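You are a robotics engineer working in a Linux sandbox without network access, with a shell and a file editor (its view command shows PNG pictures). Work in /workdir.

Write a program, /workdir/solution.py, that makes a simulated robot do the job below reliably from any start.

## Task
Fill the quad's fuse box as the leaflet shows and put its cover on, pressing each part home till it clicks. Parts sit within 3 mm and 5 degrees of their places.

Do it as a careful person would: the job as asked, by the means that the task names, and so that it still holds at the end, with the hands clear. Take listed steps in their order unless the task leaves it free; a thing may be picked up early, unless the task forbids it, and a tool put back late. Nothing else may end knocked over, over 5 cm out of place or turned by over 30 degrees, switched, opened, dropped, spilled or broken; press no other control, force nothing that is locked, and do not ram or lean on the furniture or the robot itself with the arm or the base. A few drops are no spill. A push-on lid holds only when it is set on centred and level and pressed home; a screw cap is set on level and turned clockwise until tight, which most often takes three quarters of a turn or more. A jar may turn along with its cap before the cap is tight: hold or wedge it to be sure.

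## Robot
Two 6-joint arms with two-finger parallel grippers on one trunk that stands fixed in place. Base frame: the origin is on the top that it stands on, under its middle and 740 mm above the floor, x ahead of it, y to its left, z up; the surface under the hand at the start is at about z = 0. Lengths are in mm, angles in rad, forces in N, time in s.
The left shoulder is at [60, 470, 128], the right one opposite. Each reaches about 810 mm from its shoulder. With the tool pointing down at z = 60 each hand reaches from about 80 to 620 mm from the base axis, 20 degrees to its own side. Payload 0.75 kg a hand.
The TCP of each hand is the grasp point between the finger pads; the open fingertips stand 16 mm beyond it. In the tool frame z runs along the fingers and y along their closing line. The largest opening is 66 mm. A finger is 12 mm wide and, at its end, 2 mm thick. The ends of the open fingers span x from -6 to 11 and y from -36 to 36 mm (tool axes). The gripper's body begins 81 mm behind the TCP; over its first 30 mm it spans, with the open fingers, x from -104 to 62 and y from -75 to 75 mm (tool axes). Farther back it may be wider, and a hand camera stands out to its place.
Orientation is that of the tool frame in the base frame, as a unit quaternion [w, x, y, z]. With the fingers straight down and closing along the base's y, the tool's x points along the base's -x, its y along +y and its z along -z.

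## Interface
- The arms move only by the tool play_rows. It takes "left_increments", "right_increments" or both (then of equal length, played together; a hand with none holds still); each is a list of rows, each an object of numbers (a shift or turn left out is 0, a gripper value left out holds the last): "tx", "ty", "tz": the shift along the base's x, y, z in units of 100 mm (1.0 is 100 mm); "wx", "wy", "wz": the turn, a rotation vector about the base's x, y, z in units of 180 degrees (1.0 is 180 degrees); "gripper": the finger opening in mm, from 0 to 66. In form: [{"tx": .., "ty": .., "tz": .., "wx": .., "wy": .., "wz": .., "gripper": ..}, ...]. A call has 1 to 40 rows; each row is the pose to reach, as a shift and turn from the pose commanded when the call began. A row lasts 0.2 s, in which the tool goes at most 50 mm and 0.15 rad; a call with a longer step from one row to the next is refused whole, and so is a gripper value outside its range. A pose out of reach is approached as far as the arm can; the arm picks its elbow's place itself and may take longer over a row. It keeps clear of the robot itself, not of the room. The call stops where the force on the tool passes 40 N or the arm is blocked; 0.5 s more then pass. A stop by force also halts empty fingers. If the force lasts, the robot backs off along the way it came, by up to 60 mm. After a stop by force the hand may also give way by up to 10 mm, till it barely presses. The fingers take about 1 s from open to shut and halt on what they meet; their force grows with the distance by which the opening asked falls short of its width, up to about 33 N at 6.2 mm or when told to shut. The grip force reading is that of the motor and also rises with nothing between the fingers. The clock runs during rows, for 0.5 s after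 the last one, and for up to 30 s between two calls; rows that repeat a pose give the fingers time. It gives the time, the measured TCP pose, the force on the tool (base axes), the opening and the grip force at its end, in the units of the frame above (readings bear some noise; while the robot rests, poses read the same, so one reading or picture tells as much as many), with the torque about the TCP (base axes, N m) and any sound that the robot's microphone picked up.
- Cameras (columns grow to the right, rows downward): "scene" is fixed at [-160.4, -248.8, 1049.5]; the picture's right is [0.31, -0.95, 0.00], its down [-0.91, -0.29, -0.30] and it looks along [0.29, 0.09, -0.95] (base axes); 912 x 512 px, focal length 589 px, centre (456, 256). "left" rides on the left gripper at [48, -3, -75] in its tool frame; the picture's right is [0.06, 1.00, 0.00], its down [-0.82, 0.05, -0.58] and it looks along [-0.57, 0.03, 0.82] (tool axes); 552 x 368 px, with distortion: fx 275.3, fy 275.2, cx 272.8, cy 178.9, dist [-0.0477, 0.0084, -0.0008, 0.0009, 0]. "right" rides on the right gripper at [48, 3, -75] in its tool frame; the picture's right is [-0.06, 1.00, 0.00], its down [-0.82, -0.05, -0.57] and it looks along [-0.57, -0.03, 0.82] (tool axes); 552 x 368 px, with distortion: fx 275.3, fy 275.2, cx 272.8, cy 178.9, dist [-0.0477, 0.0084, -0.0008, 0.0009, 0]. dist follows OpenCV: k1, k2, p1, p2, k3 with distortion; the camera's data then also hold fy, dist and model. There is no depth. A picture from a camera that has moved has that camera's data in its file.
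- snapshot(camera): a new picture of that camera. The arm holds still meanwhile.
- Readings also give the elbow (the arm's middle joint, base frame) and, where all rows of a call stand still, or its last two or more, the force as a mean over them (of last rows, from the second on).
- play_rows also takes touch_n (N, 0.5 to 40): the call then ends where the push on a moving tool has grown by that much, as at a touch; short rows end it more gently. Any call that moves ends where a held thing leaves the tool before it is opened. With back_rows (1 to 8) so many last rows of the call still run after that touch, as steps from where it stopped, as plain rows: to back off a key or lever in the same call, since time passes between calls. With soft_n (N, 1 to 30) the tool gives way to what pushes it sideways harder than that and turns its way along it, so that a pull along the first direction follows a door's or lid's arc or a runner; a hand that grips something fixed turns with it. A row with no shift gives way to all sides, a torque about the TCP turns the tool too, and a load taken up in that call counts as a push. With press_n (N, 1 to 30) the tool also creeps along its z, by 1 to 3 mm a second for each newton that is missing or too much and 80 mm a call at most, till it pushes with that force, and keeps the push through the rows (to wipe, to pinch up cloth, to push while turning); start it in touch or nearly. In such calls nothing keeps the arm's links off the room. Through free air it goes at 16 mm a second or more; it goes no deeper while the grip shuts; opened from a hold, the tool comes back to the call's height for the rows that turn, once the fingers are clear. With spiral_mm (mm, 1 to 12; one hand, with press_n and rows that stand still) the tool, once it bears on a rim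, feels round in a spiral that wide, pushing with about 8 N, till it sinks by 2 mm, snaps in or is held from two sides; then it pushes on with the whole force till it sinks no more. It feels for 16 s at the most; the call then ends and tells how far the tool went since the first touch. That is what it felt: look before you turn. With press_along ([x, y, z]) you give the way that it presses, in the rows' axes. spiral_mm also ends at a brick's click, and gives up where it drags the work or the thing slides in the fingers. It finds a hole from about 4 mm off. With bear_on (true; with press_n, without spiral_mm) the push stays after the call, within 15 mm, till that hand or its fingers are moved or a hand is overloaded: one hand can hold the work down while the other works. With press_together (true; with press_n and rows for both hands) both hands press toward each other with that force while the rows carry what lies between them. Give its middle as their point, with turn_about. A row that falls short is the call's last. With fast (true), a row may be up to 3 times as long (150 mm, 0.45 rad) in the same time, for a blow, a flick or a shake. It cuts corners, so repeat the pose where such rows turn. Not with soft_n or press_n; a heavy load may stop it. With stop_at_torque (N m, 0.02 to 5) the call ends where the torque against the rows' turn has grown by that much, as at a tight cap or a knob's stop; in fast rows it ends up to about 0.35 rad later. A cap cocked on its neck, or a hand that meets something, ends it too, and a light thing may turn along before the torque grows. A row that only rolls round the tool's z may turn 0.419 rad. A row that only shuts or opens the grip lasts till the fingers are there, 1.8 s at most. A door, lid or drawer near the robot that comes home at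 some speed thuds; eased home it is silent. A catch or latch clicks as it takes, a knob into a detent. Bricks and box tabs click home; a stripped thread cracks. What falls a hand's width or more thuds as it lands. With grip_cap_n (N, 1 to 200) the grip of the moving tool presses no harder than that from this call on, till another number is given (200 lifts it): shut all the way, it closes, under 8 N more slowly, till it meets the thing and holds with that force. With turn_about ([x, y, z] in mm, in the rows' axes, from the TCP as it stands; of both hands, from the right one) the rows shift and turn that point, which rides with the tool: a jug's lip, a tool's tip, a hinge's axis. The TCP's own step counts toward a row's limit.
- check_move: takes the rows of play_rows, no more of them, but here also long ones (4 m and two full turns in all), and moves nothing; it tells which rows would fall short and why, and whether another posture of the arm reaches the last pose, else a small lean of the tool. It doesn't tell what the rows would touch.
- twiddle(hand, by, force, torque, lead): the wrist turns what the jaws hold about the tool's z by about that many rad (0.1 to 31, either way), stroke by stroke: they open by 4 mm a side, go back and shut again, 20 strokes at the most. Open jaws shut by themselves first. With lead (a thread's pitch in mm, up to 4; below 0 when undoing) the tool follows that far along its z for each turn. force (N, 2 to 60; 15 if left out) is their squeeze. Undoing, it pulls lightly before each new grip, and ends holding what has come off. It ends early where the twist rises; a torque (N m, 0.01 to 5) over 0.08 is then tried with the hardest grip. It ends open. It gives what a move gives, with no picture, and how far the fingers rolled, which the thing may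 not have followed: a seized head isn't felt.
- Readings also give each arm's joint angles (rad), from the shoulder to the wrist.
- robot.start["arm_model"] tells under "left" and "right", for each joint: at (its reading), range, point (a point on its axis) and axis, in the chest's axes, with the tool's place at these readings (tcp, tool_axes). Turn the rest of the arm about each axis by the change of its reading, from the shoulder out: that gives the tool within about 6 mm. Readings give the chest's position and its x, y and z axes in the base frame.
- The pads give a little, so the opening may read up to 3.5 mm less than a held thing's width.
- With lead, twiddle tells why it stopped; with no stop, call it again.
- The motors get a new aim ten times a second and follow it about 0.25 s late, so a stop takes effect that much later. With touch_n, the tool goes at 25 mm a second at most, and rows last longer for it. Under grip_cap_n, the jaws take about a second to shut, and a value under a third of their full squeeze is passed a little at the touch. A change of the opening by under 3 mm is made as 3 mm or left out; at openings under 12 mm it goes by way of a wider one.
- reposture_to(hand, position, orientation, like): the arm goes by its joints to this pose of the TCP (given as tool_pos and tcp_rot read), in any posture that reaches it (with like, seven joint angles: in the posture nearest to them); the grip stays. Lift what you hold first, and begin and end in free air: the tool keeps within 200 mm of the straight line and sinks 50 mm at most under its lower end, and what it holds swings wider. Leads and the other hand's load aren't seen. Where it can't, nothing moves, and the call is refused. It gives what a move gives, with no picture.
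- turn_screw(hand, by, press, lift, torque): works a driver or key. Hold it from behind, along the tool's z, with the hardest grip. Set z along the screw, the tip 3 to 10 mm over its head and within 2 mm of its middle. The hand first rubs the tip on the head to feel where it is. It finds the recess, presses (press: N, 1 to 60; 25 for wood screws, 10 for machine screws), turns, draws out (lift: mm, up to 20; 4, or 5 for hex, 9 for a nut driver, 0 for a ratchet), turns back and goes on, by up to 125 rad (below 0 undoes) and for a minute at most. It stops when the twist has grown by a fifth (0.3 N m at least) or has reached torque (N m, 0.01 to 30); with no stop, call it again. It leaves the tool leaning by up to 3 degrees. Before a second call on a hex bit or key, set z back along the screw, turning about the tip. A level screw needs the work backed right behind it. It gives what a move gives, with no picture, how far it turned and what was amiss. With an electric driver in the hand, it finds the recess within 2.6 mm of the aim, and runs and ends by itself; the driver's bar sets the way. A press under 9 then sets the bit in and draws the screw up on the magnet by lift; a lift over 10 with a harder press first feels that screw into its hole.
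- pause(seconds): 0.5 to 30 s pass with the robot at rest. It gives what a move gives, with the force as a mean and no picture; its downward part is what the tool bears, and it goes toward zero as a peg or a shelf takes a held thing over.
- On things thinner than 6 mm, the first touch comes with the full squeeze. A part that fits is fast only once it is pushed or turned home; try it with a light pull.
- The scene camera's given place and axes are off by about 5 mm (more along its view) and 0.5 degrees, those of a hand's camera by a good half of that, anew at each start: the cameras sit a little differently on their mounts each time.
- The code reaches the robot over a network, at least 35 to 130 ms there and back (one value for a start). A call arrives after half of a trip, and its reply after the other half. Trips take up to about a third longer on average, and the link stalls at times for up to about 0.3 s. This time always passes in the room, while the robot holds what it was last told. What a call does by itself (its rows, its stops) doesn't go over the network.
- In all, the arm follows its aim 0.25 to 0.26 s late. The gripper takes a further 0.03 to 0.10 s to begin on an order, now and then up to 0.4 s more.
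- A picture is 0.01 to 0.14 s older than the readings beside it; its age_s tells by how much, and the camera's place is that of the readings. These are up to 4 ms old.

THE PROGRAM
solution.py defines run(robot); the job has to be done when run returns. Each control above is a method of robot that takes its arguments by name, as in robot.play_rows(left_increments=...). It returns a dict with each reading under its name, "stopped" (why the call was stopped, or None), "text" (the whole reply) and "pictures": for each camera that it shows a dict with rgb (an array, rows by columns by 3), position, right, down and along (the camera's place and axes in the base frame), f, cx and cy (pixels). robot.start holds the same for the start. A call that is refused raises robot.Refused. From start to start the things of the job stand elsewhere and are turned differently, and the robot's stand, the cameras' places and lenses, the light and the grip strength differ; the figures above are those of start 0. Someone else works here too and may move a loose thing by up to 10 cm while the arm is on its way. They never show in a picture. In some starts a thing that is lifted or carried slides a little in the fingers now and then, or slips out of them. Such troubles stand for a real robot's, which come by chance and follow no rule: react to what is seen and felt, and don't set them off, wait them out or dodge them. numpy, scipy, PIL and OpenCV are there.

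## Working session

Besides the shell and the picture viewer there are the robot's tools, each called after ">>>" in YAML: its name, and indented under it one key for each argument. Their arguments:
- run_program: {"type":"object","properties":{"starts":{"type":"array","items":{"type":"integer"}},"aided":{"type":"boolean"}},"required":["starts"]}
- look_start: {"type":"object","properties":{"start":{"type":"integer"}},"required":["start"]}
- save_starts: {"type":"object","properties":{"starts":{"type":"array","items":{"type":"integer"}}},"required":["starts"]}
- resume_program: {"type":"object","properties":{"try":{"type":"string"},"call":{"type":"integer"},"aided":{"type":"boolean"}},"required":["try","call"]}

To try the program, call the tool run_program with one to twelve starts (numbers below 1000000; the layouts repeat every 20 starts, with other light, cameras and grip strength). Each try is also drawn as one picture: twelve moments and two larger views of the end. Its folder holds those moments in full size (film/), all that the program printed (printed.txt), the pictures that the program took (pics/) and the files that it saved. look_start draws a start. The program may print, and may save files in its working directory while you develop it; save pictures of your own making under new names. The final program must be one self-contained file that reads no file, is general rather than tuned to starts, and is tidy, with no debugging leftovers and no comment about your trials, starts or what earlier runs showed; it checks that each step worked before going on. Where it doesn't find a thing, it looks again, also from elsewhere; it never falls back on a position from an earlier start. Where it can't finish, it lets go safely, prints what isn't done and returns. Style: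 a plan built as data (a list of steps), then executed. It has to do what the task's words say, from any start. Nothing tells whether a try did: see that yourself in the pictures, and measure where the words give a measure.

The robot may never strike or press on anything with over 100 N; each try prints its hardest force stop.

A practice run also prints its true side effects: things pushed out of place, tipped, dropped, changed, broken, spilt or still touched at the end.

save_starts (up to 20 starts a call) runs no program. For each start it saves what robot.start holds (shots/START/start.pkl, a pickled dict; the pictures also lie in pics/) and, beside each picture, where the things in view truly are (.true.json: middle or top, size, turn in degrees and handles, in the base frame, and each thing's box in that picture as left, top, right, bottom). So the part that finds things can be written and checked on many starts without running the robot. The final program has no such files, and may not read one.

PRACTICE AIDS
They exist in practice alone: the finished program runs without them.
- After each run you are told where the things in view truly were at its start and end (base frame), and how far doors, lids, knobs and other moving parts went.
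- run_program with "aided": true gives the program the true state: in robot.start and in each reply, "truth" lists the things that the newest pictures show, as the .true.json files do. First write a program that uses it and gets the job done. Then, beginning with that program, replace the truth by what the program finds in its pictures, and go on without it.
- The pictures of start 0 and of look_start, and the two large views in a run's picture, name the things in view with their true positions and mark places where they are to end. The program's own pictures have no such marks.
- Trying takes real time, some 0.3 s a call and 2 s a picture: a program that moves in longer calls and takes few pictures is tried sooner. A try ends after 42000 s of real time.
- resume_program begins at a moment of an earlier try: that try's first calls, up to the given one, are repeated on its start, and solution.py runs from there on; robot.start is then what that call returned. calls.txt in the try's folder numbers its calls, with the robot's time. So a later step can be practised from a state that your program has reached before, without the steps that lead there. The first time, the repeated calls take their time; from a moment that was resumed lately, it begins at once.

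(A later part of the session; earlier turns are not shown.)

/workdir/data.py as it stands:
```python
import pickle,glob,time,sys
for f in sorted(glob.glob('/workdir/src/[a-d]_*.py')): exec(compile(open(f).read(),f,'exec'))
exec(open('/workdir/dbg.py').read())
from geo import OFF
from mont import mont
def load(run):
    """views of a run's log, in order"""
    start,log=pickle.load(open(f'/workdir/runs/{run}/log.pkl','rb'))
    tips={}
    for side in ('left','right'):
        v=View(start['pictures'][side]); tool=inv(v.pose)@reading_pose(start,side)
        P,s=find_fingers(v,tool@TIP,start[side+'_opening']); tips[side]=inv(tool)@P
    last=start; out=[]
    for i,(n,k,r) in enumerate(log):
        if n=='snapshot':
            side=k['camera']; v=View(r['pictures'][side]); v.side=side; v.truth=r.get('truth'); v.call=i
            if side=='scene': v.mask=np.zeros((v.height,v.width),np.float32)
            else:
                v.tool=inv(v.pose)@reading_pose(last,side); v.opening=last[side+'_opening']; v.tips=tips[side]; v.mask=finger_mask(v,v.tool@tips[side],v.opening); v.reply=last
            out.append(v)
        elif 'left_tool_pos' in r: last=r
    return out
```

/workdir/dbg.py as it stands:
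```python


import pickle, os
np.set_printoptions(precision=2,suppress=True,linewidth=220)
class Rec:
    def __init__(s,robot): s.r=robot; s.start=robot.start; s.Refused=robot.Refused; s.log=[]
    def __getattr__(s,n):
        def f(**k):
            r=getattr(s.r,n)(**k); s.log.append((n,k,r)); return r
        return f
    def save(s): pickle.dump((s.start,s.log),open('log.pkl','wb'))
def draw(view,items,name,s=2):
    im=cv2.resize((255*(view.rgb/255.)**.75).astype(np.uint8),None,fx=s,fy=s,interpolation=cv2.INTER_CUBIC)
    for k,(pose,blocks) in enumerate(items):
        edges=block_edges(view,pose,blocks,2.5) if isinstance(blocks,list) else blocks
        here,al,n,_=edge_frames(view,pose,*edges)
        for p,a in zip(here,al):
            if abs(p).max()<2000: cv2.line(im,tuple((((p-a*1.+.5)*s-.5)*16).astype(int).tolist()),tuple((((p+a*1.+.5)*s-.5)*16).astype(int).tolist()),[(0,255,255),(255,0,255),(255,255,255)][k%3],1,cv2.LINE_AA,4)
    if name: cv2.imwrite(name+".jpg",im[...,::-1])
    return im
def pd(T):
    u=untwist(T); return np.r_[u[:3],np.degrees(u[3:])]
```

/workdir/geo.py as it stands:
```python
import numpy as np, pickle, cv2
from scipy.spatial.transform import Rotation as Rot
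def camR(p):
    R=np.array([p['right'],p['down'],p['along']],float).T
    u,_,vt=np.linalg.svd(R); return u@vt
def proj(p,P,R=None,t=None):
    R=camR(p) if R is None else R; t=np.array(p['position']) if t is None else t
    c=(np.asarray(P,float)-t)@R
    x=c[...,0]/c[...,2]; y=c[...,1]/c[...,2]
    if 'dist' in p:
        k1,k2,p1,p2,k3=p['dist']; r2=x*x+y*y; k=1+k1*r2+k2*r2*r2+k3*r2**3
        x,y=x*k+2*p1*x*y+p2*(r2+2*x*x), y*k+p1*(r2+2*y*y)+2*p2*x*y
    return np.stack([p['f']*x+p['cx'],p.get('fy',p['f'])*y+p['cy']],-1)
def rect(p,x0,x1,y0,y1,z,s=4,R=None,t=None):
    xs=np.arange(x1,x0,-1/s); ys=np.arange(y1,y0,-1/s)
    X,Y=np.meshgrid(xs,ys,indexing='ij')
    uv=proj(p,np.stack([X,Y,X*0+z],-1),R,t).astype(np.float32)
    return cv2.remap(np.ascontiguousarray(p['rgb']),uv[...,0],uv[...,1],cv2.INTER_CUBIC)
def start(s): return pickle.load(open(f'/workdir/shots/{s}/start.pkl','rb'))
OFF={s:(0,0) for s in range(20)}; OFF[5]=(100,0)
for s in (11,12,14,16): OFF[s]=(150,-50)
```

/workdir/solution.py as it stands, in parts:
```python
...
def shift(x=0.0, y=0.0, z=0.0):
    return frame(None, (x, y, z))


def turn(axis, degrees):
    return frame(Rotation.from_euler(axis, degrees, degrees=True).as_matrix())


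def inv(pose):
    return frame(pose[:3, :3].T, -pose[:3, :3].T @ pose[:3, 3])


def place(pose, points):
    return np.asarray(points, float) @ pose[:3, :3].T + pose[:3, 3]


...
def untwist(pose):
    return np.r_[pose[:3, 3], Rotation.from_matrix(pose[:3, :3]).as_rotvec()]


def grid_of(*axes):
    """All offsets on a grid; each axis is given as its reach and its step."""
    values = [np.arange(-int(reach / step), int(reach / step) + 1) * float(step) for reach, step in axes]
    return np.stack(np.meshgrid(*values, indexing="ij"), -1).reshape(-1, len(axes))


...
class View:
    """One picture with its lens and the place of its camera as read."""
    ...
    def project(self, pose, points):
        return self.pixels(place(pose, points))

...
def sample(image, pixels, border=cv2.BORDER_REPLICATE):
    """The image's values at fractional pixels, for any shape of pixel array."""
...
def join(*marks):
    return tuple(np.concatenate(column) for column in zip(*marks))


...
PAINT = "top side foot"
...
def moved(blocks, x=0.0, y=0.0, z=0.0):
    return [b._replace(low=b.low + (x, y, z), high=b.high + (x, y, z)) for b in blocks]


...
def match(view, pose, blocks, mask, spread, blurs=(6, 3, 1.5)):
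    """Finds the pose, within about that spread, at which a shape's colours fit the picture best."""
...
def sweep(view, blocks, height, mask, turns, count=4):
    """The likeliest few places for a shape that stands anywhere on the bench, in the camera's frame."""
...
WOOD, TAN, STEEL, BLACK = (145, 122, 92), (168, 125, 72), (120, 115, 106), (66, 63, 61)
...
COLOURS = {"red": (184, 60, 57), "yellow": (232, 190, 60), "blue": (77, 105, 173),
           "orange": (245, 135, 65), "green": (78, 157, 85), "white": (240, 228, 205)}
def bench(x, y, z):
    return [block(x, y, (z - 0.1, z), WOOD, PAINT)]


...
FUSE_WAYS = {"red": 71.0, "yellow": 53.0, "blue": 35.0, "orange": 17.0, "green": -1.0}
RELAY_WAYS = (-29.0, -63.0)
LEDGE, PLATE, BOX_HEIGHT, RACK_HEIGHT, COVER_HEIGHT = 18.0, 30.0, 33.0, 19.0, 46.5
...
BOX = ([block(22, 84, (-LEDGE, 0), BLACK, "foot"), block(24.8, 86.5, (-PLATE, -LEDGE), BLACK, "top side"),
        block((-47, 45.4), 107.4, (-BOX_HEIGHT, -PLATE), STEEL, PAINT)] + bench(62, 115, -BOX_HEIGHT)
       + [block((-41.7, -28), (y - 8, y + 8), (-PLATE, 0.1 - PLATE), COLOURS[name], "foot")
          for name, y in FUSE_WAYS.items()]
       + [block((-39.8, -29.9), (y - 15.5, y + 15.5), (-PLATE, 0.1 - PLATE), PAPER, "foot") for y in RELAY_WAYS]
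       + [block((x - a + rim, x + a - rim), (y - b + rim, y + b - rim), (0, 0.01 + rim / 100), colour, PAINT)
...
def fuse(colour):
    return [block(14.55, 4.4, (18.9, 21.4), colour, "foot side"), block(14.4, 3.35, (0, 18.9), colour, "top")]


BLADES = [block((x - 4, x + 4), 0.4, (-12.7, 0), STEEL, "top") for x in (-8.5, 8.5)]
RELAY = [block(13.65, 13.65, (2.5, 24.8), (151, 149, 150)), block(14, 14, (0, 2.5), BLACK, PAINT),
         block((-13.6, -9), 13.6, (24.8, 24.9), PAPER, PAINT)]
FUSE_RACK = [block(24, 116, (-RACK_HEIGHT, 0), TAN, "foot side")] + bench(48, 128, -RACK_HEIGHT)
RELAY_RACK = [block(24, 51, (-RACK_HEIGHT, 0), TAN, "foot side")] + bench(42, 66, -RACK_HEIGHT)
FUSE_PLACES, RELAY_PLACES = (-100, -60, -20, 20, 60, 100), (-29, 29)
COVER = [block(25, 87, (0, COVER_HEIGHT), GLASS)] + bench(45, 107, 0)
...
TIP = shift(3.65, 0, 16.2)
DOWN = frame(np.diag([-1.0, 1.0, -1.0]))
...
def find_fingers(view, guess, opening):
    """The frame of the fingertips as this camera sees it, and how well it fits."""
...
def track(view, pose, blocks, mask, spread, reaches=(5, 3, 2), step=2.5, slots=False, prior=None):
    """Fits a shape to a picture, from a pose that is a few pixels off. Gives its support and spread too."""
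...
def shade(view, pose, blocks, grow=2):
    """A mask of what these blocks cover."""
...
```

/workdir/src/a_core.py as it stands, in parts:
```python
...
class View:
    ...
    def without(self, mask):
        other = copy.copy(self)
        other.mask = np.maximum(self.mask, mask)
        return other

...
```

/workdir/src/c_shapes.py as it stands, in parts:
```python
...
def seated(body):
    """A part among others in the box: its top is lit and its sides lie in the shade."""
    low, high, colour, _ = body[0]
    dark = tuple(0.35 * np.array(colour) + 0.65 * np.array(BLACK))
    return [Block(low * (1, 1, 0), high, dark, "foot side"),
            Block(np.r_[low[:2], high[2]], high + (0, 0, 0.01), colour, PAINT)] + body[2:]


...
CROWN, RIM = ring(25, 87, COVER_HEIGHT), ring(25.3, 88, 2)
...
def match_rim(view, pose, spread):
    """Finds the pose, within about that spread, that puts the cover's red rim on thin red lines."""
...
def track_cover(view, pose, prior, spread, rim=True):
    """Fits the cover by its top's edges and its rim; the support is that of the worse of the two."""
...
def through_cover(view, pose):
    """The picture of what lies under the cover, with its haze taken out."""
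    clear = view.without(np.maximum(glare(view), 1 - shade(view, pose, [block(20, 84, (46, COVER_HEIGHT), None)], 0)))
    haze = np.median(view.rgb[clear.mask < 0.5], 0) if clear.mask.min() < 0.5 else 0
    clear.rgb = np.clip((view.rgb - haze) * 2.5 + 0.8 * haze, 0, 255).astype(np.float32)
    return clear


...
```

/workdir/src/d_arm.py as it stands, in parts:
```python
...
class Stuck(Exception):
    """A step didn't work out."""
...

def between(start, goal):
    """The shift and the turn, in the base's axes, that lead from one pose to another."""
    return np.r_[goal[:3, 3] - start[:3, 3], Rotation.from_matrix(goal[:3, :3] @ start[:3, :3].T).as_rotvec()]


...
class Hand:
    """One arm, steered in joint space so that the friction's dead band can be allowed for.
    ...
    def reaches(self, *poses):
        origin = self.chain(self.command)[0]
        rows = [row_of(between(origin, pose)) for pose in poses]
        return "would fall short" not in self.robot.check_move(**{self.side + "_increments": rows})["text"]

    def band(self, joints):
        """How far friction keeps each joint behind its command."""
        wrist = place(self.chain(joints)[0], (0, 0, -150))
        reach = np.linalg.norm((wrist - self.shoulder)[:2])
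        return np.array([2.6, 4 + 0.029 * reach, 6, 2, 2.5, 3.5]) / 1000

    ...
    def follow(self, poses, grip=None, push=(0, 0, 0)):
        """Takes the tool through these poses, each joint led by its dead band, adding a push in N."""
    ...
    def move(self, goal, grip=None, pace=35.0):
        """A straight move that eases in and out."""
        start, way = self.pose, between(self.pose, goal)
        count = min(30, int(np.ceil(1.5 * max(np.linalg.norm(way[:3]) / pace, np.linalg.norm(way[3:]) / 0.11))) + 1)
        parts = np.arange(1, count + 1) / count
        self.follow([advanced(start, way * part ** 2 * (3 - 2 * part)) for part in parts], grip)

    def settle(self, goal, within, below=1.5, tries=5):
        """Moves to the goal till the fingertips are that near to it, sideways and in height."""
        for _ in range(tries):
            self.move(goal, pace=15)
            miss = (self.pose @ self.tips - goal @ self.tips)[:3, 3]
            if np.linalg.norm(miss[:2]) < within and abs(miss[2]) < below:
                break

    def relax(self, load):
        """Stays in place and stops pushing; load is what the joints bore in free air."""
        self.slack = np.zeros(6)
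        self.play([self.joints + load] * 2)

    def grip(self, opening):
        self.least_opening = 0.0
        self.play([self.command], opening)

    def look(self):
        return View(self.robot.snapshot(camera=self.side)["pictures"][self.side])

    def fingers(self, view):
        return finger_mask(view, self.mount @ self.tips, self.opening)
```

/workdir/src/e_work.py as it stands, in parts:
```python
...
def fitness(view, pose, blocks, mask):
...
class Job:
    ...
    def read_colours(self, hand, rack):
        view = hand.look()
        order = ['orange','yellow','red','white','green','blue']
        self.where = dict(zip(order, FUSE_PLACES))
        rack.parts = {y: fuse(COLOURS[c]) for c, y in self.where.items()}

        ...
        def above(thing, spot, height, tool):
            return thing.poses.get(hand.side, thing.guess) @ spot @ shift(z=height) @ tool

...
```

```bash
cd /workdir; git mv -h >/dev/null 2>&1; mv src/e_work.py e_work_old.py; cat > src/e_things.py <<'E'


# ---------------------------------------------------------------- the things on the bench

# How far a pose may be off, in mm and rad.
LOOSE, NEAR, CLOSE = (18, 18, 12, 0.06, 0.06, 0.08), (4, 4, 4, 0.03, 0.03, 0.03), (1, 1, 1, 0.01, 0.01, 0.01)


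def upright(pose, height):
    return shift(pose[0, 3], pose[1, 3], height) @ turn("z", np.degrees(np.arctan2(pose[1, 0], pose[0, 0])))


def tilt(pose):
    return np.degrees(np.arccos(np.clip(pose[2, 2], -1, 1)))


class Thing:
    """Something that stands on the bench, the parts that it bears, and its pose as each hand saw it."""

    turns = range(-90, 90, 10)

    def __init__(self, name, blocks, height, parts=()):
        self.name, self.blocks, self.height, self.parts = name, blocks, height, dict(parts)
        self.guess, self.poses = None, {}

    def shape(self, parts=None):
        return self.blocks + [b for y, body in (parts or self.parts).items() for b in moved(body, y=y)]

    def pose(self, hand):
        return self.poses.get(hand.side, self.guess)

    def appraise(self, view, pose):
        """Improves a rough pose in a picture from afar, and scores it."""
        return match(view, pose, self.shape(), (6, 6, 6, 0.04, 0.04, 0.08), (5, 2.5))

    def search(self, view, prior, spread):
        return match(view, prior, self.shape(), spread)[0]

    def fit(self, view, pose, prior, spread):
        """The exact pose in a picture from near by, and its merit, which is above zero for a true fit."""
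        pose, share = track(view, pose, prior, spread, self.shape())
        return pose, self.merit(share, fitness(view, pose, self.shape()))

    @staticmethod
    def merit(share, like):
        return share + like if share > 0.58 and like > 0.55 else -1.0


class Box(Thing):
    turns = range(-180, 180, 12)
    veiled = False

    def shape(self, parts=None):
        shape = super().shape(parts)
        return [BOX[0]._replace(skip=PAINT)] + shape[len(BOX):] if self.veiled else shape

    def fit(self, view, pose, prior, spread):
        pose, share = track(view, pose, prior, spread, self.shape(), slots=not self.veiled)
        return pose, self.merit(share, fitness(view, pose, self.shape()))


class FuseRack(Thing):
    colours = None

    def appraise(self, view, pose):
        pose, score = super().appraise(view, pose)
        colours = None if self.colours else read_colours(view, pose)
        if colours:
            score = max(score, fitness(view, pose, self.shape({y: fuse(COLOURS[name]) for y, name in colours.items()})))
        return pose, score

    def place_of(self, part):
        return next(y for y, name in self.colours.items() if name == part.colour)


class RelayRack(Thing):
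    def place_of(self, part):
        return max(self.parts)

    def reversed(self, view, pose, y):
        """Whether this relay's white stripe, which marks its key, lies on the other side."""
        near, far = (np.median(sample(view.rgb, view.project(pose, grid_of((1, 1), (8, 1), (0, 1)) + (x, y, 24.8))))
                     for x in (-11.3, 11.3))
        return far > 1.15 * near


class Cover(Thing):
    def place_of(self, part):
        return 0

    def search(self, view, prior, spread):
        rough = super().search(view, prior, spread) if spread is LOOSE else prior
        return match_rim(view, rough, (4, 8, 6, 0.07, 0.02, 0.03))

    def fit(self, view, pose, prior, spread):
        pose, share = track_cover(view, pose, prior, spread)
        return pose, share if share > 0.6 else -1.0


# prongs: how far a part goes into its seat; pad: the height on it at which the fingers hold it;
# opening: how wide they come down over it, from hover; extras: what shows of it once it is lifted.
Kind = namedtuple("Kind", "source prongs width pad opening hover extras")
FUSE_KIND = Kind("fuses", prongs=12.7, width=29, pad=15, opening=44, hover=60, extras=BLADES)
RELAY_KIND = Kind("relays", prongs=11, width=27.5, pad=16, opening=42, hover=60, extras=[])
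COVER_KIND = Kind("cover", prongs=LEDGE, width=50, pad=34, opening=66, hover=90, extras=[])
Part = namedtuple("Part", "name kind colour body seat")
E
cat > src/f_job.py <<'E'


# ---------------------------------------------------------------- the work

# Lookouts over the bench for either hand: how far ahead, how far to its own side, and the lean.
LOOKOUTS = ((220, 250, 15), (220, 50, 0), (300, 450, 15), (380, 250, 15), (380, 50, 0))
# Where to feel for the slots when a part lands beside them, in mm from the first aim.
PROBES = ((0, 0), (0, 1), (0, -1), (1.3, -0.5), (1.3, 0.6), (-1.3, 0.6), (-1.3, -0.5), (0, -1.9), (0, 1.9))
TOUCH, HARDEST = 7.0, 35.0


class Job:
    def __init__(self, robot):
        self.robot = robot
        self.hands = [Hand(robot, "left"), Hand(robot, "right")]
        self.box = Box("fuse box", BOX, BOX_HEIGHT)
        self.sources = {
            "fuses": FuseRack("fuse rack", FUSE_RACK, RACK_HEIGHT, {y: fuse(None) for y in FUSE_PLACES}),
            "relays": RelayRack("relay rack", RELAY_RACK, RACK_HEIGHT, {y: RELAY for y in RELAY_PLACES}),
            "cover": Cover("cover", COVER + bench(40, 102, 0), 0)}
        self.views = {}
        self.hand = self.grasp = self.held = self.spot = None

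    # ------------------------------------------------------------ getting about

    def prepare(self):
        for hand in self.hands:
            tips, _ = find_fingers(View(self.robot.start["pictures"][hand.side]), hand.mount @ TIP, hand.opening)
            hand.tips = inv(hand.mount) @ tips
        self.clear()

    @staticmethod
    def lookout(hand, ahead, aside, lean):
        return (shift(ahead, aside * hand.outward, 330) @ turn("x", lean * hand.outward)
                @ turn("z", -90 * hand.outward) @ DOWN)

    def clear(self, but=None):
        """Takes the hands up and out to their own sides."""
        for hand in self.hands:
            rest = self.lookout(hand, 250, 400, 0)
            if hand is not but and np.linalg.norm((hand.pose - rest)[:3, 3]) > 40:
                hand.move(rest)

    def travel(self, goal, grip=None):
        self.clear(self.hand)
        self.hand.move(shift(z=15) @ goal, grip)
        self.hand.move(goal)

    def withdraw(self):
        """Takes the working hand straight up out of whatever it is at."""
        hand = self.hand
        if hand is not None and hand.pose[2, 3] < 200:
            hand.touching = True
            hand.move(shift(z=12) @ hand.pose, pace=8)
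            hand.touching = False
            hand.move(shift(z=45) @ hand.pose, pace=15)

    # ------------------------------------------------------------ finding things

    def view_from(self, hand, lookout):
        if (hand, lookout) not in self.views:
            self.clear(hand)
            if hand is None:
                view = View(self.robot.snapshot(camera="scene")["pictures"]["scene"])
            else:
                hand.move(self.lookout(hand, *lookout), 66)
                view = hand.look()
                view = view.without(hand.fingers(view))
            self.views[hand, lookout] = view
        return self.views[hand, lookout]

    def survey(self, thing):
        """Looks from one place after another till the pictures agree on where the thing stands."""
        others = [other for other in (self.box, *self.sources.values()) if other is not thing and other.guess is not None]
        stations = [(hand, lookout) for lookout in LOOKOUTS for hand in self.hands]
        if thing.guess is not None:
            self.views.clear()
            stations.sort(key=lambda one: np.linalg.norm(
                place(self.lookout(one[0], *one[1]), (-100, 0, 330)) - thing.guess[:3, 3]))
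        hits = []
        for number, station in enumerate([(None, None)] + stations):
            view = self.view_from(*station)
            for other in others:
                pose, score = match(view, inv(view.pose) @ other.guess, other.shape(), LOOSE, (8, 4))
                if score > 0.55:
                    view = view.without(shade(view, pose, [b for b in other.shape() if b.colour != WOOD], 1))
            for pose in sweep(view, thing.shape(), thing.height, thing.turns):
                pose, score = thing.appraise(view, pose)
                pose = upright(view.pose @ pose, thing.height)
                if score > 0.55 and all(np.linalg.norm((pose - other.guess)[:2, 3]) > 40 for other in others):
                    hits.append((score - 0.55, number, pose))
            self.note("survey", thing, station, hits, number)
            thing.guess, thing.poses = self.agreed(hits, thing.guess), {}
            if any(thing.guess is hit[2] for hit in hits):
                return
        raise Stuck(f"the {thing.name} is nowhere to be seen")

    @staticmethod
    def agreed(hits, otherwise):
        """The sighting that the pictures bear out well, and clearly better than any other."""
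        def near(one, other):
            return np.linalg.norm((one[2] - other[2])[:2, 3]) < 50

        def evidence(hit):
            return sum({other[1]: other[0] for other in sorted(hits, key=lambda one: one[0]) if near(hit, other)}.values())

        if not hits:
            return otherwise
        best = max(hits, key=lambda hit: evidence(hit) + hit[0] / 10)
        rival = max((evidence(hit) for hit in hits if not near(hit, best)), default=0)
        return best[2] if evidence(best) > max(0.24, rival + 0.12) else otherwise

    def see(self, thing, spread, view=None):
        """Updates the thing's pose from a picture of the working hand's camera."""
        hand = self.hand
        view = view or hand.look()
        view = view.without(hand.fingers(view))
        prior = inv(view.pose) @ thing.pose(hand)
        for wide in ([spread, LOOSE] if hand.side in thing.poses else [LOOSE]):
            starts = (prior, thing.search(view, prior, NEAR if wide is CLOSE else wide))
            pose, merit = max((thing.fit(view, start, prior, wide) for start in starts), key=lambda one: one[1])
            self.note("see", thing, view, pose, merit, wide, prior)
            if merit > 0 and tilt(view.pose @ pose) < 10:
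                thing.poses[hand.side] = view.pose @ pose
                return view
        raise Lost(thing)

    def read_rack(self):
        """Looks along the fuse rack from its end to tell the fuses by their colours."""
        rack = self.sources["fuses"]
        self.hand = min(self.hands, key=lambda hand: np.linalg.norm(hand.shoulder - rack.guess[:3, 3]))
        facing = np.sign(place(inv(rack.guess), self.hand.shoulder)[1])
        poses = (rack.guess @ shift(y=100 * facing, z=120) @ self.tool_over(facing, lean) for lean in LEANS)
        self.travel(next(filter(self.hand.reaches, poses), self.hand.pose), 66)
        view = self.hand.look()
        view = view.without(self.hand.fingers(view))
        pose = rack.search(view, inv(view.pose) @ rack.guess, LOOSE)
        colours = read_colours(view, pose)
        self.note("colours", colours)
        if colours is None:
            raise Lost(rack)
        rack.guess = upright(view.pose @ pose, rack.height)
        rack.parts = {y: fuse(COLOURS[name]) for y, name in colours.items()}
        self.see(rack, LOOSE, view)
        rack.colours = colours

    # ------------------------------------------------------------ picking a part up

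    def tool_over(self, facing, lean):
        """The tool's pose with the pads on a frame's origin, closing along its x, looking against facing."""
        return turn("x", -lean * facing) @ turn("z", -90 * facing) @ DOWN @ shift(z=7) @ inv(self.hand.tips)

    def choose_grasp(self, part, origin):
        """Picks the hand, and its pose in the part's frame: as upright as the arm's reach allows."""
        seat = self.box.guess @ part.seat
        for self.hand in sorted(self.hands, key=lambda hand: np.linalg.norm(hand.shoulder - origin[:3, 3])):
            facing = np.sign(place(inv(seat), self.hand.shoulder)[1])
            for lean in LEANS:
                self.grasp = shift(z=part.kind.pad) @ self.tool_over(facing, lean)
                poses = (origin @ shift(z=part.kind.hover), origin, seat, seat @ shift(y=-30 * facing, z=70))
                if self.hand.reaches(*[pose @ self.grasp for pose in poses]):
                    return
        raise Stuck("it is out of reach")

    def take(self, part):
        kind, source = part.kind, self.sources[part.kind.source]
        if source is self.sources["fuses"] and not source.colours:
            self.read_rack()
        y = source.place_of(part)
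        self.choose_grasp(part, source.guess @ shift(y=y))
        hand = self.hand
        if kind is COVER_KIND and not self.box.veiled:
            self.travel(self.box.pose(hand) @ part.seat @ shift(z=kind.prongs + 25) @ self.grasp, kind.opening)
            self.see(self.box, NEAR)
            self.withdraw()

        def over(height):
            return source.pose(hand) @ shift(y=y, z=height) @ self.grasp

        self.travel(over(kind.hover), kind.opening)
        view = self.see(source, NEAR)
        if kind is RELAY_KIND and source.reversed(view, inv(view.pose) @ source.pose(hand), y):
            source.guess, source.poses = source.guess @ turn("z", 180), {}
            source.parts = {-at: body for at, body in source.parts.items()}
            raise Stuck("it stands the other way round")
        for height in (kind.hover, 35, 12):
            hand.settle(over(height), 1 + height / 20, 3)
            if height < kind.hover:
                self.see(source, NEAR)
        hand.settle(over(0), 0.8)
        hand.grip(0)
        if not -4.5 < hand.opening - kind.width < 1.5:
            hand.grip(kind.opening)
            raise Stuck("the fingers didn't close on it")
        hand.least_opening, self.held, self.spot = kind.width - 6, inv(self.grasp), y
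        source.parts.pop(y, None)
        start, up = hand.pose, source.pose(hand)[:3, 2]
        for height in (8, 18, 62):
            hand.move(shift(*(height * up)) @ start, pace=15)
        self.feel(part, hand.look(), afresh=True)
        self.note("lifted", hand, part)

    def feel(self, part, view, afresh=False, low=False):
        """Updates where the part sits in the hand. Low in its seat, only its upper part shows."""
        hand, prior = self.hand, self.hand.mount @ self.held
        spread = (1, 6, 6, 0.12, 0.012, 0.012) if afresh else (0.5, 1.5, 1.5, 0.04, 0.005, 0.005)
        if part.kind is COVER_KIND:
            pose, share = track_cover(view, match_rim(view, prior, spread) if afresh else prior, prior, spread, not low)
        else:
            if hand.side in self.box.poses:
                nearer = {y: body for y, body in self.box.parts.items() if (y - part.seat[1, 3]) * self.grasp[1, 0] < 0}
                blocks = [b for y, body in nearer.items() for b in moved(body, y=y)]
                view = view.without(shade(view, inv(view.pose) @ self.box.pose(hand), blocks))
            shape, pad = part.body + part.kind.extras * (not low), shift(z=part.kind.pad)
            starts = [prior @ pad @ shift(0, y, z) @ turn("x", degrees) @ inv(pad)
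                      for y, z, degrees in grid_of(*[(3 * afresh, 3)] * 2, (8 * afresh, 8))]
            pose, share = max((track(view, start, prior, spread, shape) for start in starts), key=lambda one: one[1])
        self.note("feel", part, view, pose, share, hand, afresh)
        if share > (0.6 if afresh or low else 0.75):
            self.held = inv(hand.mount) @ pose
        elif not afresh and not low:
            self.feel(part, view, afresh=True)
        else:
            raise Stuck("it doesn't show clearly in the fingers")

    # ------------------------------------------------------------ putting a part in

    def offset(self, part):
        """Where the held part's lowest point is from its seat: across, along and above."""
        pose = inv(self.box.pose(self.hand) @ part.seat) @ self.hand.pose @ self.held
        tip = place(pose, (0, 0, 0 if part.kind is COVER_KIND else -part.kind.prongs))
        return tip[:2], pose[2, 3]

    def over_seat(self, part, height, aim=(0, 0)):
        return self.box.pose(self.hand) @ part.seat @ shift(*aim, height) @ inv(self.held)

    def aim(self, part):
        """Brings the part down to just over its seat, looking at both on the way."""
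        hand, kind = self.hand, part.kind
        self.box.veiled = kind is COVER_KIND
        self.travel(self.over_seat(part, kind.prongs + 48))
        for height, spread in ((48, NEAR), (28, NEAR), (12, NEAR), (5, CLOSE)):
            hand.settle(self.over_seat(part, kind.prongs + height), 0.5 + height / 12, 1 + height / 6, 3)
            view = hand.look()
            if self.box.veiled:
                if height > 40:
                    self.feel(part, view)
                elif self.shifted(view) is not None:
                    raise Stuck("it moved in the fingers")
                view = through_cover(view, hand.mount @ self.held)
            else:
                self.feel(part, view)
                view = view.without(shade(view, hand.mount @ self.held, part.body + kind.extras))
            self.see(self.box, spread, view)
            self.note("hover", hand, part)

    def shifted(self, view):
        """By how many degrees the cover has tipped in the fingers, or None if it sits as it did."""
        prior = self.hand.mount @ self.held
        pose, share = track_cover(view, prior, prior, (0.1, 0.1, 0.3, 0.05, 0.002, 0.002), False)
        change = untwist(inv(prior) @ pose)
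        self.note("shifted", view, pose, share, change)
        return None if share > 0.45 and abs(change[3]) < 0.015 and abs(change[2]) < 1 else np.degrees(change[3])

    def sink(self, part, aim, step, stalled):
        """One step down toward the seat; tells whether the part followed."""
        height, down = self.offset(part)[1], -self.box.pose(self.hand)[:3, 2]
        self.hand.follow([self.over_seat(part, height - step, aim)] * 3, push=down * 2.5 * stalled)
        self.note("sink", self.hand, part, aim)
        return height - self.offset(part)[1] > min(0.4, 0.5 * max(step, 0.4))

    def enter(self, part):
        """Lowers the part into the mouth of its seat, feeling about for it where it lands beside it."""
        hand, probes, aim, followed, patience = self.hand, iter(PROBES), np.zeros(2), True, 0
        for _ in range(60):
            offset, height = self.offset(part)
            if height < part.kind.prongs - 4:
                return offset
            miss = np.linalg.norm((offset - aim) / (1.4, 1))
            if hand.force[2] > TOUCH and not followed:
                patience -= 1
                if patience < 0 or miss < 0.45:
                    aim, patience = np.array(next(probes, (np.nan, 0))), 2
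                if np.isnan(aim[0]):
                    break
                followed = self.sink(part, aim, -0.3 * (hand.force[2] > TOUCH + 3), False)
            else:
                step = 1.5 if miss < 0.7 and hand.force[2] < TOUCH else 0.6
                followed = self.sink(part, aim, step, not followed and hand.force[2] < TOUCH)
        raise Stuck("it doesn't find its way in")

    def push_home(self, part, aim):
        """Pushes on, yielding sideways to the seat, till there is a click."""
        hand, followed = self.hand, True
        for _ in range(45):
            offset, height = self.offset(part)
            if hand.sounds or hand.force[2] > HARDEST or hand.reply["stopped"] or height < -4:
                break
            aim = (aim + offset) / 2
            followed = self.sink(part, aim, 2 if followed and hand.force[2] < 5 else 1, not followed)
        return "snap" in hand.sounds

    def insert(self, part):
        hand = self.hand
        load, hand.sounds, hand.touching = hand.load, [], True
        try:
            aim = self.enter(part)
            view = hand.look()
            if part.kind is COVER_KIND:
                if self.shifted(view) is not None:
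                    raise Stuck("it caught on the box's edge")
            else:
                self.feel(part, view, low=True)
                if self.offset(part)[1] > part.kind.prongs - 2:
                    raise Stuck("it caught beside its slots")
            clicked = self.push_home(part, aim)
        finally:
            hand.relax(load)
            hand.touching = False
        self.note("relaxed", hand, part)
        return clicked

    def release(self, part):
        self.hand.grip(part.kind.opening)
        self.held = None
        self.withdraw()

    def fit(self, part):
        if self.held is None:
            self.take(part)
        self.aim(part)
        if not self.insert(part):
            raise Stuck("it doesn't click")
        self.release(part)
        if part.kind is not COVER_KIND:
            self.box.parts[part.seat[1, 3]] = seated(part.body)

    # ------------------------------------------------------------ trying again

    def attempt(self, action, *arguments):
        """Does a step, starting it over after a fault; tells what is wrong if it can't be done."""
        trouble = None
        for _ in range(5):
            try:
                if trouble:
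                    self.recover(trouble)
                action(self, *arguments)
                return None
            except (Stuck, self.robot.Refused) as fault:
                trouble = fault
                self.note("fault", fault)
        return trouble

    def recover(self, trouble):
        if isinstance(trouble, Slipped):
            self.held = None
        self.withdraw()
        if isinstance(trouble, Lost) and self.held is None:
            self.survey(trouble.thing)

    def find(self, name):
        self.survey(self.sources.get(name, self.box))


def plan():
    """The leaflet's steps, in its order."""
    fuses = [Part(name + " fuse", FUSE_KIND, name, fuse(COLOURS[name]), shift(y=FUSE_WAYS[name]))
             for name in ("yellow", "red", "green", "orange", "blue")]
    relays = [Part(name + " relay", RELAY_KIND, None, RELAY, shift(y=y)) for name, y in zip(("winch", "lamps"), RELAY_WAYS)]
    cover = Part("cover", COVER_KIND, None, COVER, shift(z=-LEDGE))
    return ([("get ready", Job.prepare)]
            + [("find the " + name, Job.find, name) for name in ("box", "fuses", "relays", "cover")]
            + [("fit the " + part.name, Job.fit, part) for part in fuses + relays + [cover]]
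            + [("take the hands clear", Job.clear)])


def run(robot):
    job, steps = Job(robot), plan()
    for number, (_, *step) in enumerate(steps):
        trouble = job.attempt(*step)
        if trouble:
            print(f"Stopped: {trouble}. Not done:", ", ".join(left[0] for left in steps[number:]))
            return
    print("The fuse box is filled and covered.")
E
python - <<'E'
s=open('/workdir/src/d_arm.py').read()
s=s.replace('''def between(''','''class Lost(Stuck):
    """A thing isn't where it was thought to be."""

    def __init__(self, thing):
        super().__init__(f"the {thing.name} isn't where it was seen")
        self.thing = thing


def between(''',1)
open('/workdir/src/d_arm.py','w').write(s)
s=open('/workdir/src/f_job.py').read()
s=s.replace("TOUCH, HARDEST","LEANS = (0, 10, 15, 20, 25, 30, 35, -10)\nTOUCH, HARDEST",1)
open('/workdir/src/f_job.py','w').write(s)
E
cat > dev.py <<'E'

NOTES=[]
def _truth(job,hand,part):
    key=part.colour or part.name.split()[-1]
    tr=[t for t in hand.reply.get('truth',[]) or [] if key in t['name']]
    return sorted(tr,key=lambda t:np.linalg.norm(t['centre']-hand.pose[:3,3]))[:1]
def _note(self,tag,*a):
    n=len(self.robot.log); P=lambda *x: print(n,' '.join(' '.join(map(str,x)).split()),file=LOG,flush=True)
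    if tag=='see':
        thing,view,pose,merit,wide,prior=a
        P(f'see {thing.name} m {merit:.2f} w {wide[0]}',pd(inv(prior)@pose).round(1))
        draw(view,[(pose,CROWN),(pose,RIM)] if thing.name=='cover' else [(pose,thing.shape())],f'd{n:03d}_see')
        NOTES.append((n,tag,thing.name,view.pose@pose,view.pose@prior,merit,dict(thing.parts),getattr(thing,'veiled',0),self.held))
    elif tag=='feel':
        part,view,pose,share,hand,afresh=a
        P(f'feel {part.name} s {share:.2f} {"F"*afresh}',pd(self.grasp@inv(hand.mount)@pose).round(1),hand.opening)
        draw(view,[(pose,CROWN),(pose,RIM)] if part.name=='cover' else [(pose,part.body+part.kind.extras)],f'd{n:03d}_feel')
        NOTES.append((n,tag,part.name,inv(hand.mount)@pose,self.held,share,self.grasp))
    elif tag=='shifted':
        view,pose,share,change=a; P(f'shifted s {share:.2f}',change[:3].round(1),np.degrees(change[3:]).round(1)); draw(view,[(pose,CROWN)],f'd{n:03d}_shift')
    elif tag=='survey':
        thing,station,hits,number=a; P('survey',thing.name,station[0] and station[0].side,station[1],[(round(h[0]+.55,2),*h[2][:2,3].round().astype(int).tolist()) for h in hits if h[1]==number])
    elif tag in('colours','fault'):
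        P(tag,*a)
        if tag=='fault': print(n,'FAULT',str(a[0])[:100])
    else:
        hand,part=a[:2]; Q=inv(self.box.pose(hand)@part.seat)@hand.pose@self.held; off,h=self.offset(part)
        P(tag,*([a[2].round(1)] if len(a)>2 else []),off.round(1),'h',h.round(1),pd(Q)[3:].round(1),hand.force.round(0),hand.reply.get('heard') or '',*[(t['centre'],t['tilt'],t['yaw']) for t in _truth(self,hand,part)],(hand.reply['stopped'] or '')[-90:])
        NOTES.append((n,tag,part.name,off,h,pd(Q),hand.force,hand.reply.get('heard')))
Job.note=_note
_play=Hand.play
def _play2(self,commands,grip=None):
    before=(self.command,self.joints)
    try: _play(self,commands,grip)
    finally: NOTES.append((len(self.robot.log),'play',self.side,*before,commands[-1],self.joints,self.slack,len(commands),self.touching,self.band(self.joints),self.reply['stopped']))
Hand.play=_play2
_run=run
def run(robot):
    global LOG
    LOG=open('notes.txt','w'); robot=Rec(robot)
    try: _run(robot)
    finally: robot.save(); pickle.dump(NOTES,open('notes.pkl','wb')); print('cpu',round(os.times()[0]))
E
cat > build.sh <<'E'
cd /workdir; if [ "$1" = final ]; then cat src/[a-z]_*.py | grep -v 'self\.note(' > solution.py; else cat src/[a-z]_*.py dbg.py dev.py $1 > solution.py; fi; python -m py_compile solution.py
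E
sed -i 's/\[a-d\]_/[a-z]_/; s/v.mask=finger_mask(v,v.tool@tips\[side\],v.opening)/v.mask=finger_mask(v,v.tool@tips[side],v.opening)/' data.py; sh build.sh; python - <<'E'
import sys; sys.path.insert(0,'/workdir')
from data import *
print((turn("z", -90) @ DOWN).round(2))
E
```

```text
[[-0.  1.  0.  0.]
 [ 1.  0.  0.  0.]
 [ 0.  0. -1.  0.]
 [ 0.  0.  0.  1.]]
```

```bash
cd /workdir; python - <<'E'
s=open('src/e_things.py').read()
a=s.index("    veiled = False"); b=s.index("class FuseRack")
s=s[:a]+'''
    def fit(self, view, pose, prior, spread):
        pose, share = track(view, pose, prior, spread, self.shape(), slots=True)
        return pose, self.merit(share, fitness(view, pose, self.shape()))

    def veiled(self):
        """The box as it shows through the cover: only by the parts in it."""
        thing = Thing(self.name, [BOX[0]._replace(skip=PAINT)], self.height, self.parts)
        thing.guess, thing.poses = self.guess, self.poses
        return thing


'''+s[b:]
open('src/e_things.py','w').write(s)
s=open('src/f_job.py').read()
s=s.replace("* self.grasp[1, 0] < 0}","* self.grasp[1, 0] > 0}")
s=s.replace("if kind is COVER_KIND and not self.box.veiled:","if kind is COVER_KIND:")
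s=s.replace("        self.box.veiled = kind is COVER_KIND\n","")
s=s.replace("            if self.box.veiled:\n","            if kind is COVER_KIND:\n")
s=s.replace('''                view = through_cover(view, hand.mount @ self.held)
''','''                self.see(self.box.veiled(), spread, through_cover(view, hand.mount @ self.held))
''')
s=s.replace('''                view = view.without(shade(view, hand.mount @ self.held, part.body + kind.extras))
            self.see(self.box, spread, view)
''','''                self.see(self.box, spread, view.without(shade(view, hand.mount @ self.held, part.body + kind.extras)))
''')
open('src/f_job.py','w').write(s)
E
sed -i "s/getattr(thing,'veiled',0)/len(thing.blocks)==1/" dev.py; sh build.sh
```

```text
(no output)
```

>>> run_program:
  starts: [3]
  aided: true

```text
start 3: the program crashed; ended at 903 s after 725 calls; force stops 0; side effects: none; picture: runs/015_start3/film.png
truly, at the start (base frame, mm): yellow maxi fuse middle [128.0, 100.0, 23.0], turned -90.0 degrees; green maxi fuse middle [128.0, 220.0, 23.0], turned -90.0 degrees; orange maxi fuse middle [128.0, 60.0, 23.0], turned -90.0 degrees; red maxi fuse middle [128.0, 140.0, 23.0], turned -90.0 degrees; blue maxi fuse middle [128.0, 260.0, 23.0], turned -90.0 degrees; cube relay middle [103.0, -281.0, 26.0], turned -90.0 degrees; cube relay middle [103.0, -339.0, 26.0], turned -90.0 degrees; clear fuse cover middle [197.0, -316.0, 23.0], turned -91.0 degrees; fuse box leaflet middle [404.0, -342.0, 133.0], turned -82.0 degrees; white maxi fuse middle [128.0, 180.0, 23.0], turned -90.0 degrees; flashlight middle [438.0, 485.0, 22.0], turned -35.0 degrees
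truly, at the end (base frame, mm): yellow maxi fuse middle [128.0, -47.0, 37.0], turned -90.0 degrees; green maxi fuse middle [128.0, -101.0, 38.0], turned -90.0 degrees; orange maxi fuse middle [128.0, -83.0, 38.0], turned -90.0 degrees; red maxi fuse middle [129.0, -29.0, 38.0], turned -90.0 degrees; blue maxi fuse middle [128.0, -65.0, 38.0], turned -90.0 degrees; cube relay middle [128.0, -128.0, 41.0], turned -90.0 degrees; cube relay middle [128.0, -163.0, 41.0], turned -90.0 degrees; clear fuse cover middle [128.0, -100.0, 40.0], turned -90.0 degrees; fuse box leaflet middle [404.0, -342.0, 133.0], turned -82.0 degrees; flashlight middle [438.0, 485.0, 22.0], turned -35.0 degrees; white maxi fuse middle [128.0, 180.0, 23.0], turned -90.0 degrees
284 FAULT it is out of reach
302 FAULT it is out of reach
449 FAULT it doesn't find its way in
497 FAULT it doesn't find its way in
543 FAULT it doesn't find its way in
592 FAULT it doesn't find its way in
692 FAULT it caught on the box's edge
The fuse box is filled and covered.
Traceback (most recent call last):
  File "solution.py", line 1317, in run
    finally: robot.save(); pickle.dump(NOTES,open('notes.pkl','wb')); print('cpu',round(os.times()[0]))
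                           ~~~~~~~~~~~^^^^^^^^^^^^^^^^^^^^^^^^^^^^^^
_pickle.PicklingError: Can't pickle <class '<run_path>.Block'>: import of module '<run_path>' failed
```

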